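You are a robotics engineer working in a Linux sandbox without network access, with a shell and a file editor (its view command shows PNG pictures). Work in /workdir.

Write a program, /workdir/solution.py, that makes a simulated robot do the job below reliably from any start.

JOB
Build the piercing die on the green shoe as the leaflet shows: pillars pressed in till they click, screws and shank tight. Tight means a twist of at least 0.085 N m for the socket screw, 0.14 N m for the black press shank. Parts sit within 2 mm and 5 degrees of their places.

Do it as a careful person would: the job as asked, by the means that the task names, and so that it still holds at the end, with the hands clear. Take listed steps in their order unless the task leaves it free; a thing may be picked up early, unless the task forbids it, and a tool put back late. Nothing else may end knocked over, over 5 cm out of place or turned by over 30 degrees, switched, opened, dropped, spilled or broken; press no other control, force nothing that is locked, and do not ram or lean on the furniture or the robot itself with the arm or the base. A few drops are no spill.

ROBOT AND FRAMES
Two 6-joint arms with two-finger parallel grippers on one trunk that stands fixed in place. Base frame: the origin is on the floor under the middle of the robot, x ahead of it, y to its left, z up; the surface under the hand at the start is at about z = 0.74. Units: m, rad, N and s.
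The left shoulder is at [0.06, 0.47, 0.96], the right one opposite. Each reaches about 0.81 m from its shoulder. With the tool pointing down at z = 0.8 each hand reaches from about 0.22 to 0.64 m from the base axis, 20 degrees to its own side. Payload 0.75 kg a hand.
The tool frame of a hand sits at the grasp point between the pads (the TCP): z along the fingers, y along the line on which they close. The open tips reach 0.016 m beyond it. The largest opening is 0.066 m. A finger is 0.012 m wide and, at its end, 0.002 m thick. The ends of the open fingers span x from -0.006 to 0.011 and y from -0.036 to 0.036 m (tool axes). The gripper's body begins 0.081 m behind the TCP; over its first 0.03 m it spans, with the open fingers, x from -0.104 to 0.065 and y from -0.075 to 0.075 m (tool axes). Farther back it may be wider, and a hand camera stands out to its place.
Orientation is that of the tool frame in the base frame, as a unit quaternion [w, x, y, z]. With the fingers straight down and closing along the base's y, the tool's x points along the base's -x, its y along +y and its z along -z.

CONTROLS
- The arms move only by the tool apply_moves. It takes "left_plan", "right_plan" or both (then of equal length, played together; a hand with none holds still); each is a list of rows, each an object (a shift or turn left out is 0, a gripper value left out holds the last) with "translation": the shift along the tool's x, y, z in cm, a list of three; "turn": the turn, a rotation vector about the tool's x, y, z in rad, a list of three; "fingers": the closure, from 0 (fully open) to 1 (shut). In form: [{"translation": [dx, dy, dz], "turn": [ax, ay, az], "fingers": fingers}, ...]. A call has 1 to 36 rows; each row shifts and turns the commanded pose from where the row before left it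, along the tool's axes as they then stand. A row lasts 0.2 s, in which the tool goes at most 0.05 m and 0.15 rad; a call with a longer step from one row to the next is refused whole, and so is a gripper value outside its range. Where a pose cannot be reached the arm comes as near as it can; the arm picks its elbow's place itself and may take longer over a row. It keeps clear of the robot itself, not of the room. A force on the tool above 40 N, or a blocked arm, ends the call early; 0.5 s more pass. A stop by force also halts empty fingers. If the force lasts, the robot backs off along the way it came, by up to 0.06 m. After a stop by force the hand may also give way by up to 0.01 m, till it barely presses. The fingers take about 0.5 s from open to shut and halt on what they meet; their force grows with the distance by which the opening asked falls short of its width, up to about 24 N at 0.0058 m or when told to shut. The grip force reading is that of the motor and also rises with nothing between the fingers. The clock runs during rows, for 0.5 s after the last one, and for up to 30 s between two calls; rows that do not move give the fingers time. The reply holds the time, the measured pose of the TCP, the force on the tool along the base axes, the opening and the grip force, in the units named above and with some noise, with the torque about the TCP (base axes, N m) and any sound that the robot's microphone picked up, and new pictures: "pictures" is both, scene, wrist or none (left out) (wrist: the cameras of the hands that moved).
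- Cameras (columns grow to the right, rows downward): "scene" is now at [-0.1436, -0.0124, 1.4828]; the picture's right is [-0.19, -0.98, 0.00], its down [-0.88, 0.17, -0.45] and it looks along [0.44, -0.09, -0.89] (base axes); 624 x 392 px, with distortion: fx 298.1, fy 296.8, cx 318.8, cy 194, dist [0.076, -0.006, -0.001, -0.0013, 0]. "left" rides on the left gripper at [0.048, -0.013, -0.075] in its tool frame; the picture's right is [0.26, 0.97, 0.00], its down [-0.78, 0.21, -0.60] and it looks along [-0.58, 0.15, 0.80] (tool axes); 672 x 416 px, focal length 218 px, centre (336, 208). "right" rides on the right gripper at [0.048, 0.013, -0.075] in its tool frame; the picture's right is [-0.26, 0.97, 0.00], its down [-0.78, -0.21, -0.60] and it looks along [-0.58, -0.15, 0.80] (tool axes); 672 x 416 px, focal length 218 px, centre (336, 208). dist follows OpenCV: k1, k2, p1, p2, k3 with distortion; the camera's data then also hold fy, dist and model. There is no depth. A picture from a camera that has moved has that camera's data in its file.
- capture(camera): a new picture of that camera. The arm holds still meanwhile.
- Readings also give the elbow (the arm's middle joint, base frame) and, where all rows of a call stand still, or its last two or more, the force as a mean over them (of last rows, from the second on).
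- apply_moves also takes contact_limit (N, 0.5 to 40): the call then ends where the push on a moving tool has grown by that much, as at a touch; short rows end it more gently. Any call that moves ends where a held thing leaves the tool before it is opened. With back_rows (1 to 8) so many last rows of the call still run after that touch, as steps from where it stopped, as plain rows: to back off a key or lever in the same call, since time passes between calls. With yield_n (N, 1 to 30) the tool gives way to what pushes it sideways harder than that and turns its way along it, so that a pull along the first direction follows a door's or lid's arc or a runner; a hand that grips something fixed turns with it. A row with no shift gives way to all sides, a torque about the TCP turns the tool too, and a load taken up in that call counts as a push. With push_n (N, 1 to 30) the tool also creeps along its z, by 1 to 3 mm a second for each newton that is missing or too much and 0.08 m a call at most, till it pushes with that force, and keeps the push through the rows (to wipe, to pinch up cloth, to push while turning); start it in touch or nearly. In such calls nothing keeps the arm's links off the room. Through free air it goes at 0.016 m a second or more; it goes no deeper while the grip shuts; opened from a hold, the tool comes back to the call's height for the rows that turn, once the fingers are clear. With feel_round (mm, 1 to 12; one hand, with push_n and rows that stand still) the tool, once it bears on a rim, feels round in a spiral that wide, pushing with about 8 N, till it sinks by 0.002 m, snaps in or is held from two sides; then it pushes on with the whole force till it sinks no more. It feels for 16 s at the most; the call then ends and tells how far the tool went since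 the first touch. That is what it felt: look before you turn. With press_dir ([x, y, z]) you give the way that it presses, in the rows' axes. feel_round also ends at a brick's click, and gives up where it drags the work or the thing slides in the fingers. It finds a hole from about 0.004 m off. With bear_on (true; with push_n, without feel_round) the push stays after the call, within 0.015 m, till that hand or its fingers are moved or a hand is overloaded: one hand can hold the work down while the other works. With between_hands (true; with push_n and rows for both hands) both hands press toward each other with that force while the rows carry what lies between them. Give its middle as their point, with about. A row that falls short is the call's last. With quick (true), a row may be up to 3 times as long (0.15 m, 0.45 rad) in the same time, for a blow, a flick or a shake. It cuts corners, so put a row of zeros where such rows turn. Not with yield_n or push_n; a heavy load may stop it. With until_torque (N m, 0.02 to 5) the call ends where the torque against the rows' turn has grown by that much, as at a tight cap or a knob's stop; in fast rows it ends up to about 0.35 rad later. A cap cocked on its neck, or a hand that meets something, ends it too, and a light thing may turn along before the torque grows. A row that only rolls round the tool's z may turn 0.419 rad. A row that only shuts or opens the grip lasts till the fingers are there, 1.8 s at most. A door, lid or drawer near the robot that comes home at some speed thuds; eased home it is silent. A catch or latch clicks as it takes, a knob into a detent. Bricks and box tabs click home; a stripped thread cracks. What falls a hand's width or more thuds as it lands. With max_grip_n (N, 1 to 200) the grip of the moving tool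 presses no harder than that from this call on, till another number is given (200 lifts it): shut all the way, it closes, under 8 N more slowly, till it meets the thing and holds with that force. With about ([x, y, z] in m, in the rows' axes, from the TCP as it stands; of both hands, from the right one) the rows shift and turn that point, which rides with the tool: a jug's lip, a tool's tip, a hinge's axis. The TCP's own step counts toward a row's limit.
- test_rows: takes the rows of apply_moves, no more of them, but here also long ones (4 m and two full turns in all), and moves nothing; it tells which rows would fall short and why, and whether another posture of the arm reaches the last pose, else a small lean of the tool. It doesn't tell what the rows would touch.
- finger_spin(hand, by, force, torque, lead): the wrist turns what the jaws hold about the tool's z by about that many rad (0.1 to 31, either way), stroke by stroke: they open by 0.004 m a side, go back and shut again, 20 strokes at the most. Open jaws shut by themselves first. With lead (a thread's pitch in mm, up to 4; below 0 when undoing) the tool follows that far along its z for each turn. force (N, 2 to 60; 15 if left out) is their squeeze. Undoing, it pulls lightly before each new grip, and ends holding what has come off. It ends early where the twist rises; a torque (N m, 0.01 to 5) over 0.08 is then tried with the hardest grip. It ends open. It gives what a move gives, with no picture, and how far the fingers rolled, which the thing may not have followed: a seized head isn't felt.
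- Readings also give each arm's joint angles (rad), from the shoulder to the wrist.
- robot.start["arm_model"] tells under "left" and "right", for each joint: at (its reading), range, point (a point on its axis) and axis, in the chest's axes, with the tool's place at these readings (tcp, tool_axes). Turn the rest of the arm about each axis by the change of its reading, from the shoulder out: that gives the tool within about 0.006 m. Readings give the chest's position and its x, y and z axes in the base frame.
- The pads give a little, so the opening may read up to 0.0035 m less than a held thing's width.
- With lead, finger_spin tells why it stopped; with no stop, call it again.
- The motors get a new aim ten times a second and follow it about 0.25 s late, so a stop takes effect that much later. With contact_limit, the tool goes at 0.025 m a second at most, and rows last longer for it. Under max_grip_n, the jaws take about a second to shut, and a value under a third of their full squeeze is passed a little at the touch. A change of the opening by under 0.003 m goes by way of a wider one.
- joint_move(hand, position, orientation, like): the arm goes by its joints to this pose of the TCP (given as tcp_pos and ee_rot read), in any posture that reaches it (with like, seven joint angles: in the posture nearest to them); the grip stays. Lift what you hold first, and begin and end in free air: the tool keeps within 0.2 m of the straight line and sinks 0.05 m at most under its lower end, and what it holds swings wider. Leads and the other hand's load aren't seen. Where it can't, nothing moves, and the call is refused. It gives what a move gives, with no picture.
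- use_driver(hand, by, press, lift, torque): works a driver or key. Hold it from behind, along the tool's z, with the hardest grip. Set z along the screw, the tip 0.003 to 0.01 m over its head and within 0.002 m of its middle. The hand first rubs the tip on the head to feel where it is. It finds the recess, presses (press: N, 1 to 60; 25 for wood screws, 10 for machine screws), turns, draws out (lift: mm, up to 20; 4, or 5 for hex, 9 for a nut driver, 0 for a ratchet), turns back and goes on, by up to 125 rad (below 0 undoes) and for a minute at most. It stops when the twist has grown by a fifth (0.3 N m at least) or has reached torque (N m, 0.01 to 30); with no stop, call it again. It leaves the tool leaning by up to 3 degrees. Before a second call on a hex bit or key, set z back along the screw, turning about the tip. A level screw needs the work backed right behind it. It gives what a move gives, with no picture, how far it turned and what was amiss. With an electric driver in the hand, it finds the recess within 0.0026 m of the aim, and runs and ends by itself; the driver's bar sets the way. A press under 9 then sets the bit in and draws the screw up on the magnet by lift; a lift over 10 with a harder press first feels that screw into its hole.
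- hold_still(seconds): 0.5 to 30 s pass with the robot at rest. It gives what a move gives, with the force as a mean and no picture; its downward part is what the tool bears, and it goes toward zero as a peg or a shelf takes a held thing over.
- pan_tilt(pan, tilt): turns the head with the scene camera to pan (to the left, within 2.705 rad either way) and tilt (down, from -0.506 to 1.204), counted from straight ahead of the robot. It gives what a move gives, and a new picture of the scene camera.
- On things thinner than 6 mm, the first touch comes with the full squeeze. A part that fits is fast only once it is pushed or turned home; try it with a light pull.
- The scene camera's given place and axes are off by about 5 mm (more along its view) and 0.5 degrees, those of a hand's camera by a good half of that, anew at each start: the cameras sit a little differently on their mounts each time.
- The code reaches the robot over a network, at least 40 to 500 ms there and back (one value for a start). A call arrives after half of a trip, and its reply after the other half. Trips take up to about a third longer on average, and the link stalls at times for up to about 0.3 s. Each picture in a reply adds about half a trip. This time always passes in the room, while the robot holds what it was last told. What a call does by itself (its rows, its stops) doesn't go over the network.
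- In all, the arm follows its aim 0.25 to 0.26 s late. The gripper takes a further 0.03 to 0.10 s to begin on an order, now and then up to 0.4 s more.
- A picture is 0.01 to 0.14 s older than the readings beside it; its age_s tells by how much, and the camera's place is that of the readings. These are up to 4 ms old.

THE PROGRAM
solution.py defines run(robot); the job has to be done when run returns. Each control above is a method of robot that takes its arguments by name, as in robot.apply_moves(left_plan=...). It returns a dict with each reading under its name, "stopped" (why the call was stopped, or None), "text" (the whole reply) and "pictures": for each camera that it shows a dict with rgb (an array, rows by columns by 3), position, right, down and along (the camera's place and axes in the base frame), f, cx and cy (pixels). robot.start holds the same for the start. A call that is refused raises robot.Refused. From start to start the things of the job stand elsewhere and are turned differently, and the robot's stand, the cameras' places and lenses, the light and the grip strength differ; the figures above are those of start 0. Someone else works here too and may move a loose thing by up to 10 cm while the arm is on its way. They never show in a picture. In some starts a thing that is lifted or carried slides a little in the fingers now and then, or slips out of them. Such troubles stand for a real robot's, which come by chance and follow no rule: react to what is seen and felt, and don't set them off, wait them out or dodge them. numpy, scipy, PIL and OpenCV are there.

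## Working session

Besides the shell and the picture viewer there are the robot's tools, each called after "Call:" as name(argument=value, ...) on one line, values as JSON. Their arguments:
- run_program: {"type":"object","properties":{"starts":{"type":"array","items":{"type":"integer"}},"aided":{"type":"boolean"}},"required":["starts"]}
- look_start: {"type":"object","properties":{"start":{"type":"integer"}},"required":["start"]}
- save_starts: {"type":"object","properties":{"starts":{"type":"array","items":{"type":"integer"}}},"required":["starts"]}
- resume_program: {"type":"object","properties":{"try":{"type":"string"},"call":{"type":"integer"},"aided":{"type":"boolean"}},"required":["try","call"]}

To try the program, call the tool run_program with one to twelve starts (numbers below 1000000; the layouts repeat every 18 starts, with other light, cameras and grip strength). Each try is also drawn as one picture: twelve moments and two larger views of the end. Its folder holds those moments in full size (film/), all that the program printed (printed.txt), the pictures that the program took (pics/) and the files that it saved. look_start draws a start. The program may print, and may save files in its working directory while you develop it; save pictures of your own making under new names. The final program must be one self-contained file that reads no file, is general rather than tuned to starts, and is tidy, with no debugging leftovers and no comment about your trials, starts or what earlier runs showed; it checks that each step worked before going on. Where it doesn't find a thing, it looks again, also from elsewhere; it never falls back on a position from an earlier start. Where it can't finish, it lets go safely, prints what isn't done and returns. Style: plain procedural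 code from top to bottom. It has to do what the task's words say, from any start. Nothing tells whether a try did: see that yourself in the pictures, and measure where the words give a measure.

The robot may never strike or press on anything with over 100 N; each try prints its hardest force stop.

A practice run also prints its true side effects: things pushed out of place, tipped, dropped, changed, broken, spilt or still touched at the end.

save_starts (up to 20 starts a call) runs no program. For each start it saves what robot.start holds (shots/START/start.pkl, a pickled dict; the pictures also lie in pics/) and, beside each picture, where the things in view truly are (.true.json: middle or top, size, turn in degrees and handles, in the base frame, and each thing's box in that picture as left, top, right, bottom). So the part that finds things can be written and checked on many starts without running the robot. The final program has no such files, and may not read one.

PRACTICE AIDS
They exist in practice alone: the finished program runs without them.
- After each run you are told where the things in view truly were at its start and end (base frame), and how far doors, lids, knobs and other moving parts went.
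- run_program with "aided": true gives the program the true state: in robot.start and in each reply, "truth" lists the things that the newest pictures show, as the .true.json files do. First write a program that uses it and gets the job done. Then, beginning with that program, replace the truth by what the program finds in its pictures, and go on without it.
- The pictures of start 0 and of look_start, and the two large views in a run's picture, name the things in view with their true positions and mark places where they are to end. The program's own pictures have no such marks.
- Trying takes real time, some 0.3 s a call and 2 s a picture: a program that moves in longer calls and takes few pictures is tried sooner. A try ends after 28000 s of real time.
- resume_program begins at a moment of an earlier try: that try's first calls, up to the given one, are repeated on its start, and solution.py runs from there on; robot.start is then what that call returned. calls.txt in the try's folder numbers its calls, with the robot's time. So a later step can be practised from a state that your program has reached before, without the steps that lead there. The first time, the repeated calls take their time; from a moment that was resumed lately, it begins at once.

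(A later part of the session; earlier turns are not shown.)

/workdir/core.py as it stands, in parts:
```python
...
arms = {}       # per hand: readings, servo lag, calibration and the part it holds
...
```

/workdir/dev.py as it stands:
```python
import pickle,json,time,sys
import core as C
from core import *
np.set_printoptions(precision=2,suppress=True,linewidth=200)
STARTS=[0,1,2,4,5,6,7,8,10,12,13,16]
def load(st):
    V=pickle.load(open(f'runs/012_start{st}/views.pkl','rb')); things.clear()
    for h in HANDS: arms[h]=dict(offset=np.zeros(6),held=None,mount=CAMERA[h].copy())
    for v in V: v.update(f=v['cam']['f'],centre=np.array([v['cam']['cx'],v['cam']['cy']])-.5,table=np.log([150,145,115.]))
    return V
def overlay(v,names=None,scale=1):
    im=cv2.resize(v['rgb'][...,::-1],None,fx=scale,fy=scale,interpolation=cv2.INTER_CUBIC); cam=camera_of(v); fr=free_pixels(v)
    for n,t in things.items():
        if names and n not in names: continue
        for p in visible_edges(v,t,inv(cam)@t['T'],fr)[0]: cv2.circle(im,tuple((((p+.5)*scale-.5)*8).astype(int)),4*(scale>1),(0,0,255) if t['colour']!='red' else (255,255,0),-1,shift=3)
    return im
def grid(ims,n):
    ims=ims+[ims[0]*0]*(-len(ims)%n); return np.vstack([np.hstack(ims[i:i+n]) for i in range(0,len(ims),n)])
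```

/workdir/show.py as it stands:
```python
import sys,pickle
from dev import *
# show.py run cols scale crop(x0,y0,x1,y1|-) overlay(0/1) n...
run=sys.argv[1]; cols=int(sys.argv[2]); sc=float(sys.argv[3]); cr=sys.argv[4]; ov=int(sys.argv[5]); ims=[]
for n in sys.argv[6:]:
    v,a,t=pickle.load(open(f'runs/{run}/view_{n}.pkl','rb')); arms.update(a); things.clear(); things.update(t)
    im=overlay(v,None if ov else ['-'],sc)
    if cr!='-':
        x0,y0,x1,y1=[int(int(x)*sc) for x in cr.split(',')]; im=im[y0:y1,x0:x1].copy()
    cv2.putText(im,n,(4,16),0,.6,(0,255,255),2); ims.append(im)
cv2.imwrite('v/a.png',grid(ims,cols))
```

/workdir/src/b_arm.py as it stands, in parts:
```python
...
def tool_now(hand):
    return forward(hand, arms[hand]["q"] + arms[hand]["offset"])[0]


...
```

```bash
cd /workdir && sed -n '105,125p' runs/024_start7/calls.txt | tr '\n' ';'; python - <<'E'
from dev import *
np.set_printoptions(precision=0,suppress=True,linewidth=200)
for n in (107,115,122,129,136,143):
    v,a,t=pickle.load(open(f'runs/024_start7/view_{n}.pkl','rb')); arms.update(a); print(n,a['right']['q']*1e3,a['right']['lag']*1e3,tool_now('right')[:3,3]*1e3,t['screw 0']['T'][:3,3]*1e3,v['opening'])
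E
rm v/a.png; python show.py 024_start7 3 2 230,90,450,230 1 107 115 122 129 136 143
```

```text
105 192.8 s apply_moves;106 193.8 s apply_moves;107 194.6 s apply_moves;108 196.4 s apply_moves;109 197.6 s apply_moves;110 200.0 s apply_moves;111 206.3 s apply_moves;112 210.6 s apply_moves;113 215.2 s apply_moves;114 219.3 s apply_moves;115 220.1 s apply_moves;116 224.6 s apply_moves;117 228.9 s apply_moves;118 235.2 s apply_moves;119 239.2 s apply_moves;120 241.0 s apply_moves;121 242.4 s apply_moves;122 243.2 s apply_moves;123 247.3 s apply_moves;124 252.0 s apply_moves;125 256.0 s apply_moves;107 [ 966.  908.  887.  -21. 1378.  -33.] [  0. -34.  -3.  -0.  -1.  -0.] [381.  -5. 834.] [381.  -5. 761.] 0.02
115 [  968.   943.   927.   -23.  1304. -2601.] [  2. -12.  -8.   4.  -1.  -1.] [380.  -6. 802.] [381.  -5. 759.] 0.0199
122 [  966.   949.   918.   -14.  1293. -2613.] [  3. -10.  -7.  -3.   2.   7.] [382.  -2. 801.] [382.  -5. 757.] 0.0201
129 [  967.   941.   926.   -26.  1289. -2604.] [ 1. -9.  1.  2. -1.  4.] [383.  -3. 804.] [382.  -5. 755.] 0.0193
136 [  969.   941.   912.   -21.  1293. -2602.] [ 1. -9. -4.  3.  3.  4.] [384.   0. 808.] [382.  -4. 752.] 0.0197
143 [ 966.  864.  890.  -24. 1374. 2587.] [  1. -29.  -6.  -2.   2.   0.] [385.  -1. 858.] [381.  -4. 751.] 0.0196
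```

View /workdir/v/a.png

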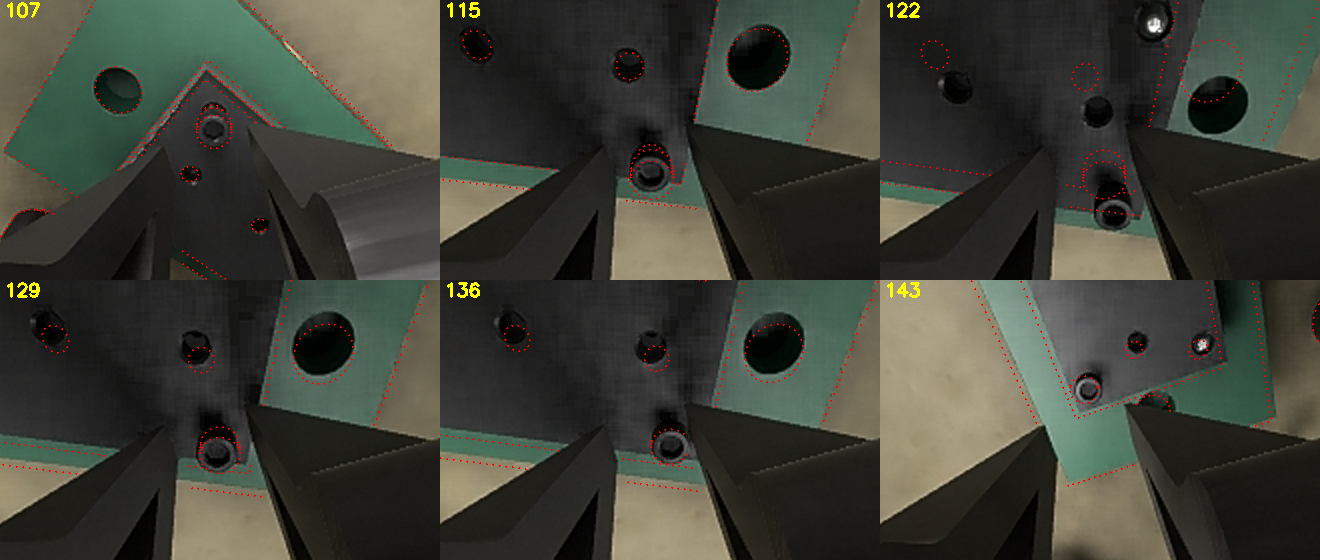

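```bash
cd /workdir; ls; wc -l src/* xl.py
```

```text
__pycache__
an1.py
an2.py
an3.py
an4.py
an5.py
an6.py
band.py
build.py
cal.pkl
core.py
crop.py
dev.py
kin0.py
lay.py
mont.py
pics
plan18.py
runs
shots
show.py
solution.py
src
start0
t1.py
t2.py
t3.py
t4.py
t5.py
t6.py
t7.py
t8.py
t9.py
v
vis0.py
vis1.py
xl.py
xlib.py
   79 src/a_head.py
  160 src/b_arm.py
   46 src/c_parts.py
  229 src/d_see.py
   56 src/e_map.py
   79 src/f_hands.py
  145 xl.py
  794 total
```

```bash
cd /workdir; cat src/a_head.py src/b_arm.py
```

```text
"""Build the piercing die on the green shoe, in the order of its leaflet."""
import cv2
import numpy as np

cv2.setNumThreads(1)
MM = 1e-3
DEG = np.pi / 180
TABLE = 0.74
HANDS = ("left", "right")
SIDE = {"left": 1, "right": -1}

robot = None
arms = {}       # per hand: readings, servo lag, calibration and the part it holds
things = {}     # everything found on the table, by name


class Trouble(Exception):
    """A step did not work."""


# ---------------------------------------------------------------- poses

def pose(position=(0, 0, 0), turn=(0, 0, 0)):
    """A 4x4 pose from a position and a rotation vector."""
    T = np.eye(4)
    T[:3, :3] = cv2.Rodrigues(np.array(turn, float))[0]
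    T[:3, 3] = position
    return T


def turn_of(R):
    """The rotation vector of a pose or rotation matrix, exact for small turns."""
    axis = np.array([R[2, 1] - R[1, 2], R[0, 2] - R[2, 0], R[1, 0] - R[0, 1]]) / 2
    sine = np.linalg.norm(axis)
    return axis * np.arctan2(sine, (np.trace(R[:3, :3]) - 1) / 2) / max(sine, 1e-12)


def twist(T):
    return np.r_[T[:3, 3], turn_of(T)]


def nudge(d):
    return pose(d[:3], d[3:])


def inv(T):
    out = np.eye(4)
    out[:3, :3] = T[:3, :3].T
    out[:3, 3] = -T[:3, :3].T @ T[:3, 3]
    return out


def carry(T, points):
    return np.asarray(points) @ T[:3, :3].T + T[:3, 3]


def about_z(angle, position=(0, 0, 0)):
    c, s = np.cos(angle), np.sin(angle)
    return np.array([[c, -s, 0, position[0]], [s, c, 0, position[1]], [0, 0, 1, position[2]], [0, 0, 0, 1.0]])


def about_y(angle, position=(0, 0, 0)):
    c, s = np.cos(angle), np.sin(angle)
    return np.array([[c, 0, s, position[0]], [0, 1, 0, position[1]], [-s, 0, c, position[2]], [0, 0, 0, 1.0]])


def raised(T, height):
    return about_z(0, (0, 0, height)) @ T


def heading(T):
    return np.arctan2(T[1, 0], T[0, 0])


def tool_pose(position, yaw, lean):
    """Fingers down, leaning toward the direction yaw; with a lean above 0 the camera is underneath."""
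    return about_z(yaw, position) @ about_y(np.pi - lean)


# ---------------------------------------------------------------- the arms

SHOULDER = {hand: np.array([0.06, 0.47 * SIDE[hand], 0.96]) for hand in HANDS}
UPPER_ARM = np.array([0.05955, 0, 0.3])
FOREARM, HAND_LENGTH = 0.3, 0.1997
REACH = 0.596
JOINT_LOW = np.array([-2.9, -1.7, 0.1, -2.2, 0.25, -2.9])
JOINT_HIGH = np.array([2.9, 1.15, 3.0, 2.2, 2.1, 2.9])
PACE = np.array([0.075, 0.05, 0.06, 0.13, 0.13, 0.14])
OPEN = 0.066


def forward(hand, q):
    """The tool's pose at joint angles q, and its Jacobian."""
    s = -SIDE[hand]
    base = about_z(s * q[0], SHOULDER[hand])
    upper = base @ about_y(q[1])
    fore = upper @ about_y(q[2], UPPER_ARM)
    roll = fore @ about_z(s * q[3], (0, 0, FOREARM))
    bend = roll @ about_y(q[4])
    tool = bend @ about_z(s * q[5], (0, 0, HAND_LENGTH))
    axes = np.array([s * base[:3, 2], upper[:3, 1], fore[:3, 1], s * roll[:3, 2], bend[:3, 1], s * tool[:3, 2]])
    levers = tool[:3, 3] - np.array([link[:3, 3] for link in (base, upper, fore, roll, bend, tool)])
    return tool, np.vstack([np.cross(axes, levers).T, axes.T])


def wrist_of(hand, T):
    return T[:3, 3] - HAND_LENGTH * T[:3, 2] - SHOULDER[hand]


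def inverse(hand, T):
    """The joint readings at which the tool truly is at T, or as near as the arm reaches."""
    s, wrist = -SIDE[hand], wrist_of(hand, T)
    upper, kink = np.linalg.norm(UPPER_ARM), np.arctan2(UPPER_ARM[0], UPPER_ARM[2])
    far = min(np.linalg.norm(wrist), REACH + 0.004)
    elbow = np.arccos(np.clip((far ** 2 - upper ** 2 - FOREARM ** 2) / (2 * upper * FOREARM), -1, 1))
    swing = np.arctan2(wrist[1], wrist[0])
    lift = (np.arctan2(np.hypot(*wrist[:2]), wrist[2]) - kink
            - np.arctan2(FOREARM * np.sin(elbow), upper + FOREARM * np.cos(elbow)))
    M = (about_z(swing) @ about_y(lift + elbow + kink))[:3, :3].T @ T[:3, :3]
    return np.array([s * swing, lift, elbow + kink, s * np.arctan2(M[1, 2], M[0, 2]),
                     np.arccos(np.clip(M[2, 2], -1, 1)), s * np.arctan2(M[2, 1], -M[2, 0])]) - arms[hand]["offset"]


def strain(hand, T):
    """How awkward a pose is for an arm; infinite where it cannot take it."""
    far = np.linalg.norm(wrist_of(hand, T))
    if far > REACH:
        return np.inf
    q = inverse(hand, T)
    if (q < JOINT_LOW).any() or (q > JOINT_HIGH).any():
        return np.inf
    return (max(0, far - 0.55) / 0.03) ** 2 + (max(0, 0.7 - q[4]) / 0.25) ** 2 + 0.3 * q[3] ** 2 + 0.1 * q[5] ** 2


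def tool_now(hand):
    return forward(hand, arms[hand]["q"] + arms[hand]["offset"])[0]


def take_readings(reply):
    """Keep a reply's readings; the fine TCP reading sharpens the coarse joint angles."""
    for hand in HANDS:
        q = np.delete(reply[hand + "_joint angles"], 2)
        T, J = forward(hand, q)
        J = J[:3]
        q += J.T @ np.linalg.solve(J @ J.T + 0.004 * np.eye(3), reply[hand + "_tcp_pos"] - T[:3, 3])
        arms[hand].update(q=q, opening=reply[hand + "_opening"])
        if arms[hand]["held"]:
            things[arms[hand]["held"]]["T"] = tool_now(hand) @ arms[hand]["grip"]


def friction_band(hand, q):
    """Middle and half width of the band by which each joint trails its command."""
    T = forward(hand, q)[0]
    weight = 2.3 * np.sin(q[1] + 0.2) + 11.4 * np.hypot(*wrist_of(hand, T)[:2])
    held = arms[hand]["held"]
    load = things[held]["mass"] * 9.81 * np.hypot(*(T[:2, 3] - SHOULDER[hand][:2])) if held else 0.0
    middle = np.array([0, -3.6 * weight - 5.2 * load, -3.0 - 2.3 * load, 0, -1.0, 0])
    half = np.array([2.8, 9.5 + 1.5 * weight + 2.0 * load, 7.0, 2.8, 3.8, 3.2])
    return middle * 1e-3, half * 1e-3


def rows_between(A, B):
    step = twist(inv(A) @ B)
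    if abs(step[:5]).max() < 1e-6 and abs(step[5]) < 0.419:
        return [{"turn": [0, 0, float(step[5])]}]
    count = int(max(np.linalg.norm(step[:3]) / 0.048, np.linalg.norm(step[3:]) / 0.145)) + 1
    shifts = [pose(turn=-step[3:] * k / count)[:3, :3] @ step[:3] * 100 / count for k in range(count)]
    return [{"translation": shift.tolist(), "turn": (step[3:] / count).tolist()} for shift in shifts]


def commands_for(hand, path, relax, rub):
    """Joint commands that lead each joint by its friction band, so that the readings follow the path."""
    arm = arms[hand]
    middle, half = friction_band(hand, arm["q"])
    lead = np.clip((arm["lag"] - middle) / half, -1, 1)
    last, run, commands = arm["q"].copy(), np.zeros(6), []
    for q in path:
        step = np.where(abs(q - last) > 0.0006, q - last, 0)
        run = np.where(step * run < 0, step, run + step)
        lead = np.where(step != 0, np.sign(step), lead)
        last += step
        middle, half = friction_band(hand, q)
        commands.append(q + middle + lead * half + np.sign(step) * rub * np.array([0, 0, 0, 8, 5, 10]) * 1e-3)
    if relax:
        commands += [commands[-1], path[-1] + middle]
    return commands, run, middle + (not relax) * lead * half


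def follow(paths, relax=False, touching=False, rub=0.0, fingers=None, **options):
    """Move one or both arms along paths of joint readings. Returns the last reply."""
    plans, ends = {}, {}
    for hand, path in paths.items():
        commands, run, lag = commands_for(hand, path, relax, rub)
        poses = [forward(hand, q)[0] for q in [arms[hand]["q"] + arms[hand]["lag"]] + commands]
        plans[hand] = [row for A, B in zip(poses, poses[1:]) for row in rows_between(A, B)]
        ends[hand] = commands[-1], run, lag
        if fingers is not None:
            plans[hand].insert(0, {"fingers": float(np.clip(1 - fingers / OPEN, 0, 1))})
    count = max(len(plan) for plan in plans.values())
    before = {hand: arms[hand]["q"] + arms[hand]["lag"] for hand in HANDS}
    for first in range(0, count, 36):
        reply = robot.apply_moves(**{hand + "_plan": (plan + [{}] * count)[first:min(first + 36, count)]
                                     for hand, plan in plans.items()}, **options)
        reply["cut"] = bool(reply["stopped"]) or "out of reach" in reply["text"]
        if reply["cut"]:
            break
    take_readings(reply)
    for hand, arm in arms.items():
        if hand not in paths:
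            arm["lag"] = before[hand] - arm["q"]
        elif "commanded pose is now" in reply["text"]:
            arm["lag"] = np.zeros(6)
        elif reply["cut"]:
            arm["lag"] = friction_band(hand, arm["q"])[0]
        else:
            command, run, lag = ends[hand]
            arm["lag"] = command - arm["q"]
            if not touching:
                arm["lag"] += np.clip(abs(run) / 0.05, 0, 0.8) * np.clip(lag - arm["lag"], -0.015, 0.015)
    return reply


def paced(postures, pace=1.0):
    """Rows along a line of postures that start and end gently, so that no joint falls behind the others."""
    way = np.r_[0, np.cumsum((abs(np.diff(postures, axis=0)) / PACE).max(1) + 1e-9)] / pace
    count = max(1, int(np.ceil(way[-1] + 3 if way[-1] > 4 else 4 * np.sqrt(way[-1]) - 1)))
    steps = np.minimum(np.minimum(np.arange(count) + 1, count - np.arange(count)), 4)
    at = np.cumsum(steps) / steps.sum() * way[-1]
    return list(np.transpose([np.interp(at, way, joint) for joint in np.transpose(postures)]))


def straight(hand, A, B, pace=1.0):
    """Joint readings along the straight line from tool pose A to tool pose B."""
    d = twist(inv(A) @ B)
    return paced([inverse(hand, A @ nudge(d * share)) for share in np.linspace(0, 1, 9)], pace)


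def move(hand, T, pace=0.6, **options):
    return follow({hand: straight(hand, tool_now(hand), T, pace)}, **options)
```

```bash
cd /workdir; cat src/c_parts.py src/d_see.py
```

```text
# ---------------------------------------------------------------- the parts

def slab(size, holes, colour, height, mass=0.0):
    """A flat part: its size, holes (x, y, radius) and the height it lies at, in mm; the origin is under its middle."""
    return dict(size=np.array(size) * MM, holes=np.array(holes).reshape(-1, 3) * MM, colour=colour,
                height=TABLE + height * MM, mass=mass)


def turned(sections, colour, mass=0.0):
    """A round part: its sections (radius, from, to) in mm above its foot."""
    sections = np.array(sections) * MM
    radius, length = sections[:, 0].max(), sections[:, 2].max()
    return dict(sections=sections, size=np.array([2 * radius, 2 * radius, length]), colour=colour, mass=mass)


PILLAR_HOLES = [(-83, 0), (83, 0)]
PUNCH_HOLES = [(-49.5, 0), (-16.5, 0), (16.5, 0), (49.5, 0)]
SCREW_HOLES = [(-57, 21), (57, -21)]
DOWELS = [(-57, -21), (57, 21)]


def drilled(places, radius):
    return [(x, y, radius) for x, y in places]


KINDS = {
    "shoe": slab((208, 96, 20), drilled(PILLAR_HOLES, 8) + drilled(SCREW_HOLES, 2.9), "green", 0),
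    "die plate": slab((132, 56, 11), drilled(SCREW_HOLES + DOWELS, 3.2) + drilled(PUNCH_HOLES, 2.7), "steel", 20, 0.6),
    "stripper": slab((132, 56, 10), drilled(SCREW_HOLES + DOWELS, 3.2) + drilled(PUNCH_HOLES, 2.9), "steel", 20, 0.55),
    "punch plate": slab((198, 42, 10), drilled(PILLAR_HOLES, 8.45) + drilled(PUNCH_HOLES, 4.45), "steel", 20, 0.5),
    "blue plate": slab((198, 42, 10), drilled(PILLAR_HOLES, 8.4) + [(0, 0, 6)], "blue", 20, 0.5),
    "rack": slab((250, 44, 41), [], "wood", 0),
    "block": slab((200, 44, 62), [], "wood", 0),
    "screw": turned([(3, 0, 28), (5, 28, 34)], "dark"),
    "pillar": turned([(8, 0, 107.5), (12, 16, 21), (5.5, 107.5, 110)], "steel", 0.17),
    "spring": turned([(13, 0, 46)], "red"),
    "punch": turned([(2.5, 0, 20), (4, 20, 49), (6.5, 49, 54)], "steel"),
    "shank": turned([(6, 0, 10), (12.5, 10, 50)], "dark", 0.12),
}


def add_thing(name, kind, T):
    things[name] = dict(KINDS[kind], kind=kind, T=T, fitted=False)
    return things[name]


# ---------------------------------------------------------------- seeing

CAMERA = {"left": pose((0.048, -0.013, -0.075), np.array([-31.13, -23.96, 72.4]) * DEG),
          "right": pose((0.048, 0.013, -0.075), np.array([-25.67, -33.38, 100.8]) * DEG)}
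FINGER = np.array([(-5, 0, 16), (3, 8, 14), (8, 0, 16), (11, 33, -26), (8, 4, -23), (-30, 7, -53), (20, 14, -42),
                   (7, 42, -19), (6, 9, -41), (25, 31, -44), (29, 10, -70), (22, 25, -71), (-28, 31, -72)]) * MM
random = np.random.default_rng(0)


def camera_of(view):
    arm = arms[view["hand"]]
    return forward(view["hand"], view["q"] + arm["offset"])[0] @ arm["mount"]


def project(view, points):
    """Pixels of points given in the camera's frame."""
    return points[..., :2] / np.maximum(points[..., 2:], 1e-3) * view["f"] + view["centre"]


def free_pixels(view, margin=2):
    """Where the picture is not covered by the hand's own fingers."""
    free = np.ones(view["rgb"].shape[:2], np.uint8)
    for side in (-1, 1):
        finger = (FINGER + [0, view["opening"] / 2, 0]) * [1, side, 1]
        corners = project(view, carry(inv(arms[view["hand"]]["mount"]), finger)).clip(-3000, 3000)
        for piece in (corners[:6], corners[4:]):
            cv2.fillConvexPoly(free, cv2.convexHull(piece.round().astype(np.int32)), 0)
    free[370:] = 0
    return cv2.erode(free, np.ones((2 * margin + 1,) * 2, np.uint8))


def ground_points(view, pixels, height):
    """Where the rays through pixels meet a level plane."""
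    T = camera_of(view)
    rays = np.c_[(pixels - view["centre"]) / view["f"], np.ones(len(pixels))] @ T[:3, :3].T
    return T[:2, 3] + rays[:, :2] * (height - T[2, 3]) / np.minimum(rays[:, 2:], -1e-3)


def colour_map(view, colour):
    """How much each pixel has a colour (0 to 1), judged against the table in the same picture."""
    light = np.log(cv2.GaussianBlur(view["rgb"], (0, 0), 0.7).astype(np.float32) + 6)
    rows, columns = np.nonzero(free_pixels(view)[::8, ::8])
    x, y = ground_points(view, np.c_[columns, rows] * 8.0, TABLE).T
    table = light[::8, ::8][rows, columns][(x > 0.2) & (x < 0.7) & (abs(y) < 0.48)]
    table = table[(abs(table[:, 0] - table[:, 1]) < 0.25) & (table[:, 1] - table[:, 2] > 0.08)]
    if len(table) > 50:
        view["table"] = np.median(table, axis=0)
    red, green, blue = cv2.split(light - view["table"].astype(np.float32))
    warm, cool = red - green, blue - green

    def above(value, limit, width):
        return np.clip((value - limit) / width + 0.5, 0, 1)

    if colour == "green":
        return above(-warm, 0.3, 0.2) * above(-cool, -0.42, 0.1)
    if colour == "blue":
        return above(cool, 0.55, 0.2)
    if colour == "red":
        return above(warm, 0.55, 0.2) * above(cool, -0.05, 0.15)
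    if colour == "orange":
        return above(warm, 0.45, 0.2) * above(-cool, 0.2, 0.15)
    if colour == "wood":
        return above(warm, 0.13, 0.1) * above(-warm, -0.5, 0.1)
    if colour == "dark":
        return above(-green, 0.65, 0.4) * above(-abs(warm), -0.25, 0.1)
    return above(cool, 0.11, 0.1) * above(-abs(warm), -0.17, 0.08)


def hides(thing, points, eye):
    """Which points a thing hides from the eye; both are given in the thing's frame."""
    rays = eye - points
    rays[abs(rays) < 1e-9] = 1e-9
    start = 1.2 * MM / np.linalg.norm(rays, axis=1)
    if "sections" not in thing:
        high = thing["size"] * [0.5, 0.5, 1] - 0.05 * MM
        a, b = (np.r_[-high[:2], 0.05 * MM] - points) / rays, (high - points) / rays
        return np.maximum(np.minimum(a, b).max(1), start) < np.minimum(np.maximum(a, b).min(1), 1)
    nearest = -(points[:, :2] * rays[:, :2]).sum(1) / (rays[:, :2] ** 2).sum(1)
    hidden = np.zeros(len(points), bool)
    for radius, low, high in thing["sections"]:
        a, b = (low - points[:, 2]) / rays[:, 2], (high - points[:, 2]) / rays[:, 2]
        first, last = np.maximum(np.minimum(a, b), start), np.minimum(np.maximum(a, b), 1)
        spot = points[:, :2] + np.clip(nearest, first, last)[:, None] * rays[:, :2]
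        hidden |= (first < last) & (np.hypot(*spot.T) < radius - 0.05 * MM)
    return hidden


def outline(thing, eye, spacing):
    """Points on the edges that a thing shows to the eye, with the edges' directions."""
    def line(a, b):
        length = np.linalg.norm(np.subtract(b, a))
        count = int(length / spacing) + 1
        along = np.subtract(b, a) / length
        return a + np.outer((np.arange(count) + 0.5) * length / count, along), np.tile(along, (count, 1))

    def ring(x, y, z, radius):
        count = max(10, int(8 * radius / spacing))
        angle = np.arange(count) * 2 * np.pi / count
        c, s = np.cos(angle), np.sin(angle)
        return np.c_[x + radius * c, y + radius * s, z + 0 * c], np.c_[-s, c, 0 * c]

    if "sections" in thing:
        edges = []
        for radius, low, high in thing["sections"]:
            edges += [ring(0, 0, z, radius) for z in (low, high)]
            spread = np.arccos(min(1, radius / (np.hypot(*eye[:2]) + 1e-9)))
            for angle in np.arctan2(eye[1], eye[0]) + np.array([-spread, spread]):
                x, y = radius * np.cos(angle), radius * np.sin(angle)
                edges.append(line((x, y, low), (x, y, high)))
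    else:
        x, y, top = thing["size"] * [0.5, 0.5, 1]
        corners = [(-x, -y), (x, -y), (x, y), (-x, y)]
        edges = [line((*corners[k - 1], z), (*corners[k], z)) for k in range(4) for z in (0, top)]
        edges += [ring(hx, hy, top, radius) for hx, hy, radius in thing["holes"]]
    points, directions = np.vstack([e[0] for e in edges]), np.vstack([e[1] for e in edges])
    shown = ~hides(thing, points, eye)
    return points[shown], directions[shown]


def visible_edges(view, thing, T, free):
    """A thing's edge pixels if it stood at T (camera frame), their normals, and how they shift with its pose."""
    eye = inv(T)[:3, 3]
    points, directions = outline(thing, eye, 3 * np.linalg.norm(eye) / view["f"])
    seen = carry(T, points)
    pixels = project(view, seen)
    keep = (seen[:, 2] > 0.02) & (pixels > 3).all(1) & (pixels < np.array(free.shape[::-1]) - 4).all(1)
    keep[keep] = free[tuple(pixels[keep, ::-1].round().astype(int).T)] > 0
    camera = camera_of(view)
    for other in things.values():
        if other is not thing and keep.any():
            back = inv(other["T"]) @ camera
            keep[keep] = ~hides(other, carry(back, seen[keep]), back[:3, 3])
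    points, directions, seen, pixels = points[keep], directions[keep], seen[keep], pixels[keep]
    shift = np.zeros((len(points), 2, 3))
    shift[:, 0, 0] = shift[:, 1, 1] = 1
    shift[:, :, 2] = -seen[:, :2] / seen[:, 2:]
    shift = (shift * view["f"] / seen[:, 2:, None]) @ T[:3, :3]
    along = np.einsum("nij,nj->ni", shift, directions)
    normals = along[:, ::-1] * [1, -1] / (np.linalg.norm(along, axis=1, keepdims=True) + 1e-9)
    return pixels, normals, np.concatenate([shift, np.cross(points[:, None], shift)], axis=2)


def gradients(view):
    smooth = cv2.GaussianBlur(np.sqrt(view["rgb"].astype(np.float32) / 255 + 0.02), (0, 0), 0.7)
    return cv2.Sobel(smooth, cv2.CV_32F, 1, 0) / 8, cv2.Sobel(smooth, cv2.CV_32F, 0, 1) / 8


def search_edges(slopes, free, pixels, normals, shift, spread):
    """The pose step, within its likely spread, that lays the most edge points on edges running their way."""
    steps = random.multivariate_normal(np.zeros(6), 1.5 * spread, 1200, method="eigh")
    flat = shift.reshape(-1, 6).T
    margin = abs(steps[:100] @ flat).max() + 8
    low = np.maximum(pixels.min(0) - margin, 0).astype(int)
    window = np.s_[low[1]:int(pixels[:, 1].max() + margin), low[0]:int(pixels[:, 0].max() + margin)]
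    gx, gy = slopes[0][window], slopes[1][window]
    xx, yy, xy = ((a * b) @ np.ones(3, np.float32) for a, b in ((gx, gx), (gy, gy), (gx, gy)))
    maps = []
    for angle in np.arange(8) * np.pi / 8:
        c, s = float(np.cos(angle)), float(np.sin(angle))
        across = c * c * xx + s * s * yy + 2 * c * s * xy
        maps.append(across / (4 * (xx + yy) - 3 * across + 0.012 ** 2) * free[window])
    facing = np.round(np.arctan2(normals[:, 1], normals[:, 0]) * 8 / np.pi).astype(int) % 8
    stiffness, sway = np.linalg.inv(spread), flat @ flat.T / len(pixels)
    for blur, scatters in ((7, (4, 2.5)), (3, (2, 1.2)), (1, (0.8, 0.5))):
        if blur > margin - 6:
            continue
        disc = cv2.getStructuringElement(cv2.MORPH_ELLIPSE, (blur, blur))
        wide = np.array([cv2.GaussianBlur(cv2.dilate(m, disc), (0, 0), 0.3 + 0.35 * blur) for m in maps])
        for scatter in scatters:
            at = np.rint(pixels - low + (steps @ flat).reshape(len(steps), -1, 2)).astype(np.int32)
            score = wide[facing, at[..., 1].clip(0, wide.shape[1] - 1), at[..., 0].clip(0, wide.shape[2] - 1)].mean(1)
            best = steps[np.argsort(0.004 * ((steps @ stiffness) * steps).sum(1) - score)[:25]]
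            near = np.linalg.inv(stiffness + 4 * sway / scatter ** 2)
            steps = np.vstack([best, np.repeat(best, 16, 0) + random.multivariate_normal(np.zeros(6), near, 400, method="eigh")])
    return steps[0]


def nearest_edges(slopes, pixels, normals, reach):
    """How far along its normal each point is from an edge, and how strong that edge is."""
    offsets = np.arange(-reach, reach + 0.01, 0.5)
    profile = 0
    for aside in (-1, 0, 1):
        at = (pixels + aside * normals[:, ::-1] * [-1, 1])[:, None] + offsets[:, None] * normals[:, None]
        for axis in (0, 1):
            profile = profile + cv2.remap(slopes[axis], at.astype(np.float32), None, cv2.INTER_CUBIC) * normals[:, None, axis:axis + 1]
    profile = np.linalg.norm(profile, axis=2) / 3
    middle = profile[:, 1:-1]
    peaks = (middle >= profile[:, :-2]) * (middle > profile[:, 2:]) * np.sqrt(middle) * np.exp(-1.4 * (offsets[1:-1] / reach) ** 2)
    index, rows = peaks.argmax(1) + 1, np.arange(len(pixels))
    before, peak, after = (profile[rows, index + k] for k in (-1, 0, 1))
    fine = np.clip(0.25 * (before - after) / np.minimum(before - 2 * peak + after, -1e-9), -0.5, 0.5)
    return offsets[index] + fine, peak * (peaks.max(1) > 0)


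def fit(view, thing, spread, guess=None):
    """Lay a thing's edges on a picture. spread is the covariance of its pose, in its own frame.

    Returns its pose, the share of its edges that were found, their number and the information gained."""
    camera, free = camera_of(view), free_pixels(view)
    guess = thing["T"] if guess is None else guess
    start, step = inv(camera) @ guess, np.zeros(6)
    nothing = dict(T=guess, score=0.0, count=0)
    pixels, normals, shift = visible_edges(view, thing, start, free)
    if len(pixels) < 12:
        return nothing
    slopes, stiffness = gradients(view), np.linalg.inv(spread)
    if np.einsum("nij,jk,nik->n", shift, spread, shift).mean() > 1.2 ** 2:
        thin = slice(None, None, len(pixels) // 200 + 1)
        step = search_edges(slopes, free, pixels[thin], normals[thin], shift[thin], spread)
    for reach, scale in ((4, 1.5), (3, 1.0), (2.5, 0.6), (2.5, 0.5)):
        pixels, normals, shift = visible_edges(view, thing, start @ nudge(step), free)
        if len(pixels) < 12:
            return nothing
        offsets, strength = nearest_edges(slopes, pixels, normals, reach)
        A, change = np.einsum("ni,nij->nj", normals, shift), np.zeros(6)
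        for _ in range(4):
            weight = strength ** 2 / (strength ** 2 + 0.012 ** 2) / (1 + ((offsets - A @ change) / scale) ** 2) ** 2
            information = A.T @ (weight[:, None] * A)
            change = np.linalg.solve(information + stiffness, A.T @ (weight * offsets) - stiffness @ step)
        step = twist(nudge(step) @ nudge(change))
    found = strength ** 2 / (strength ** 2 + 0.008 ** 2) / (1 + (offsets - A @ change) ** 4)
    return dict(T=guess @ nudge(step), score=found.mean(), count=len(pixels), information=information)


def spread_of(shift, height, tilt, yaw):
    """A pose covariance from deviations in mm and degrees."""
    return np.diag(np.array([shift * MM, shift * MM, height * MM, tilt * DEG, tilt * DEG, yaw * DEG]) ** 2)
```

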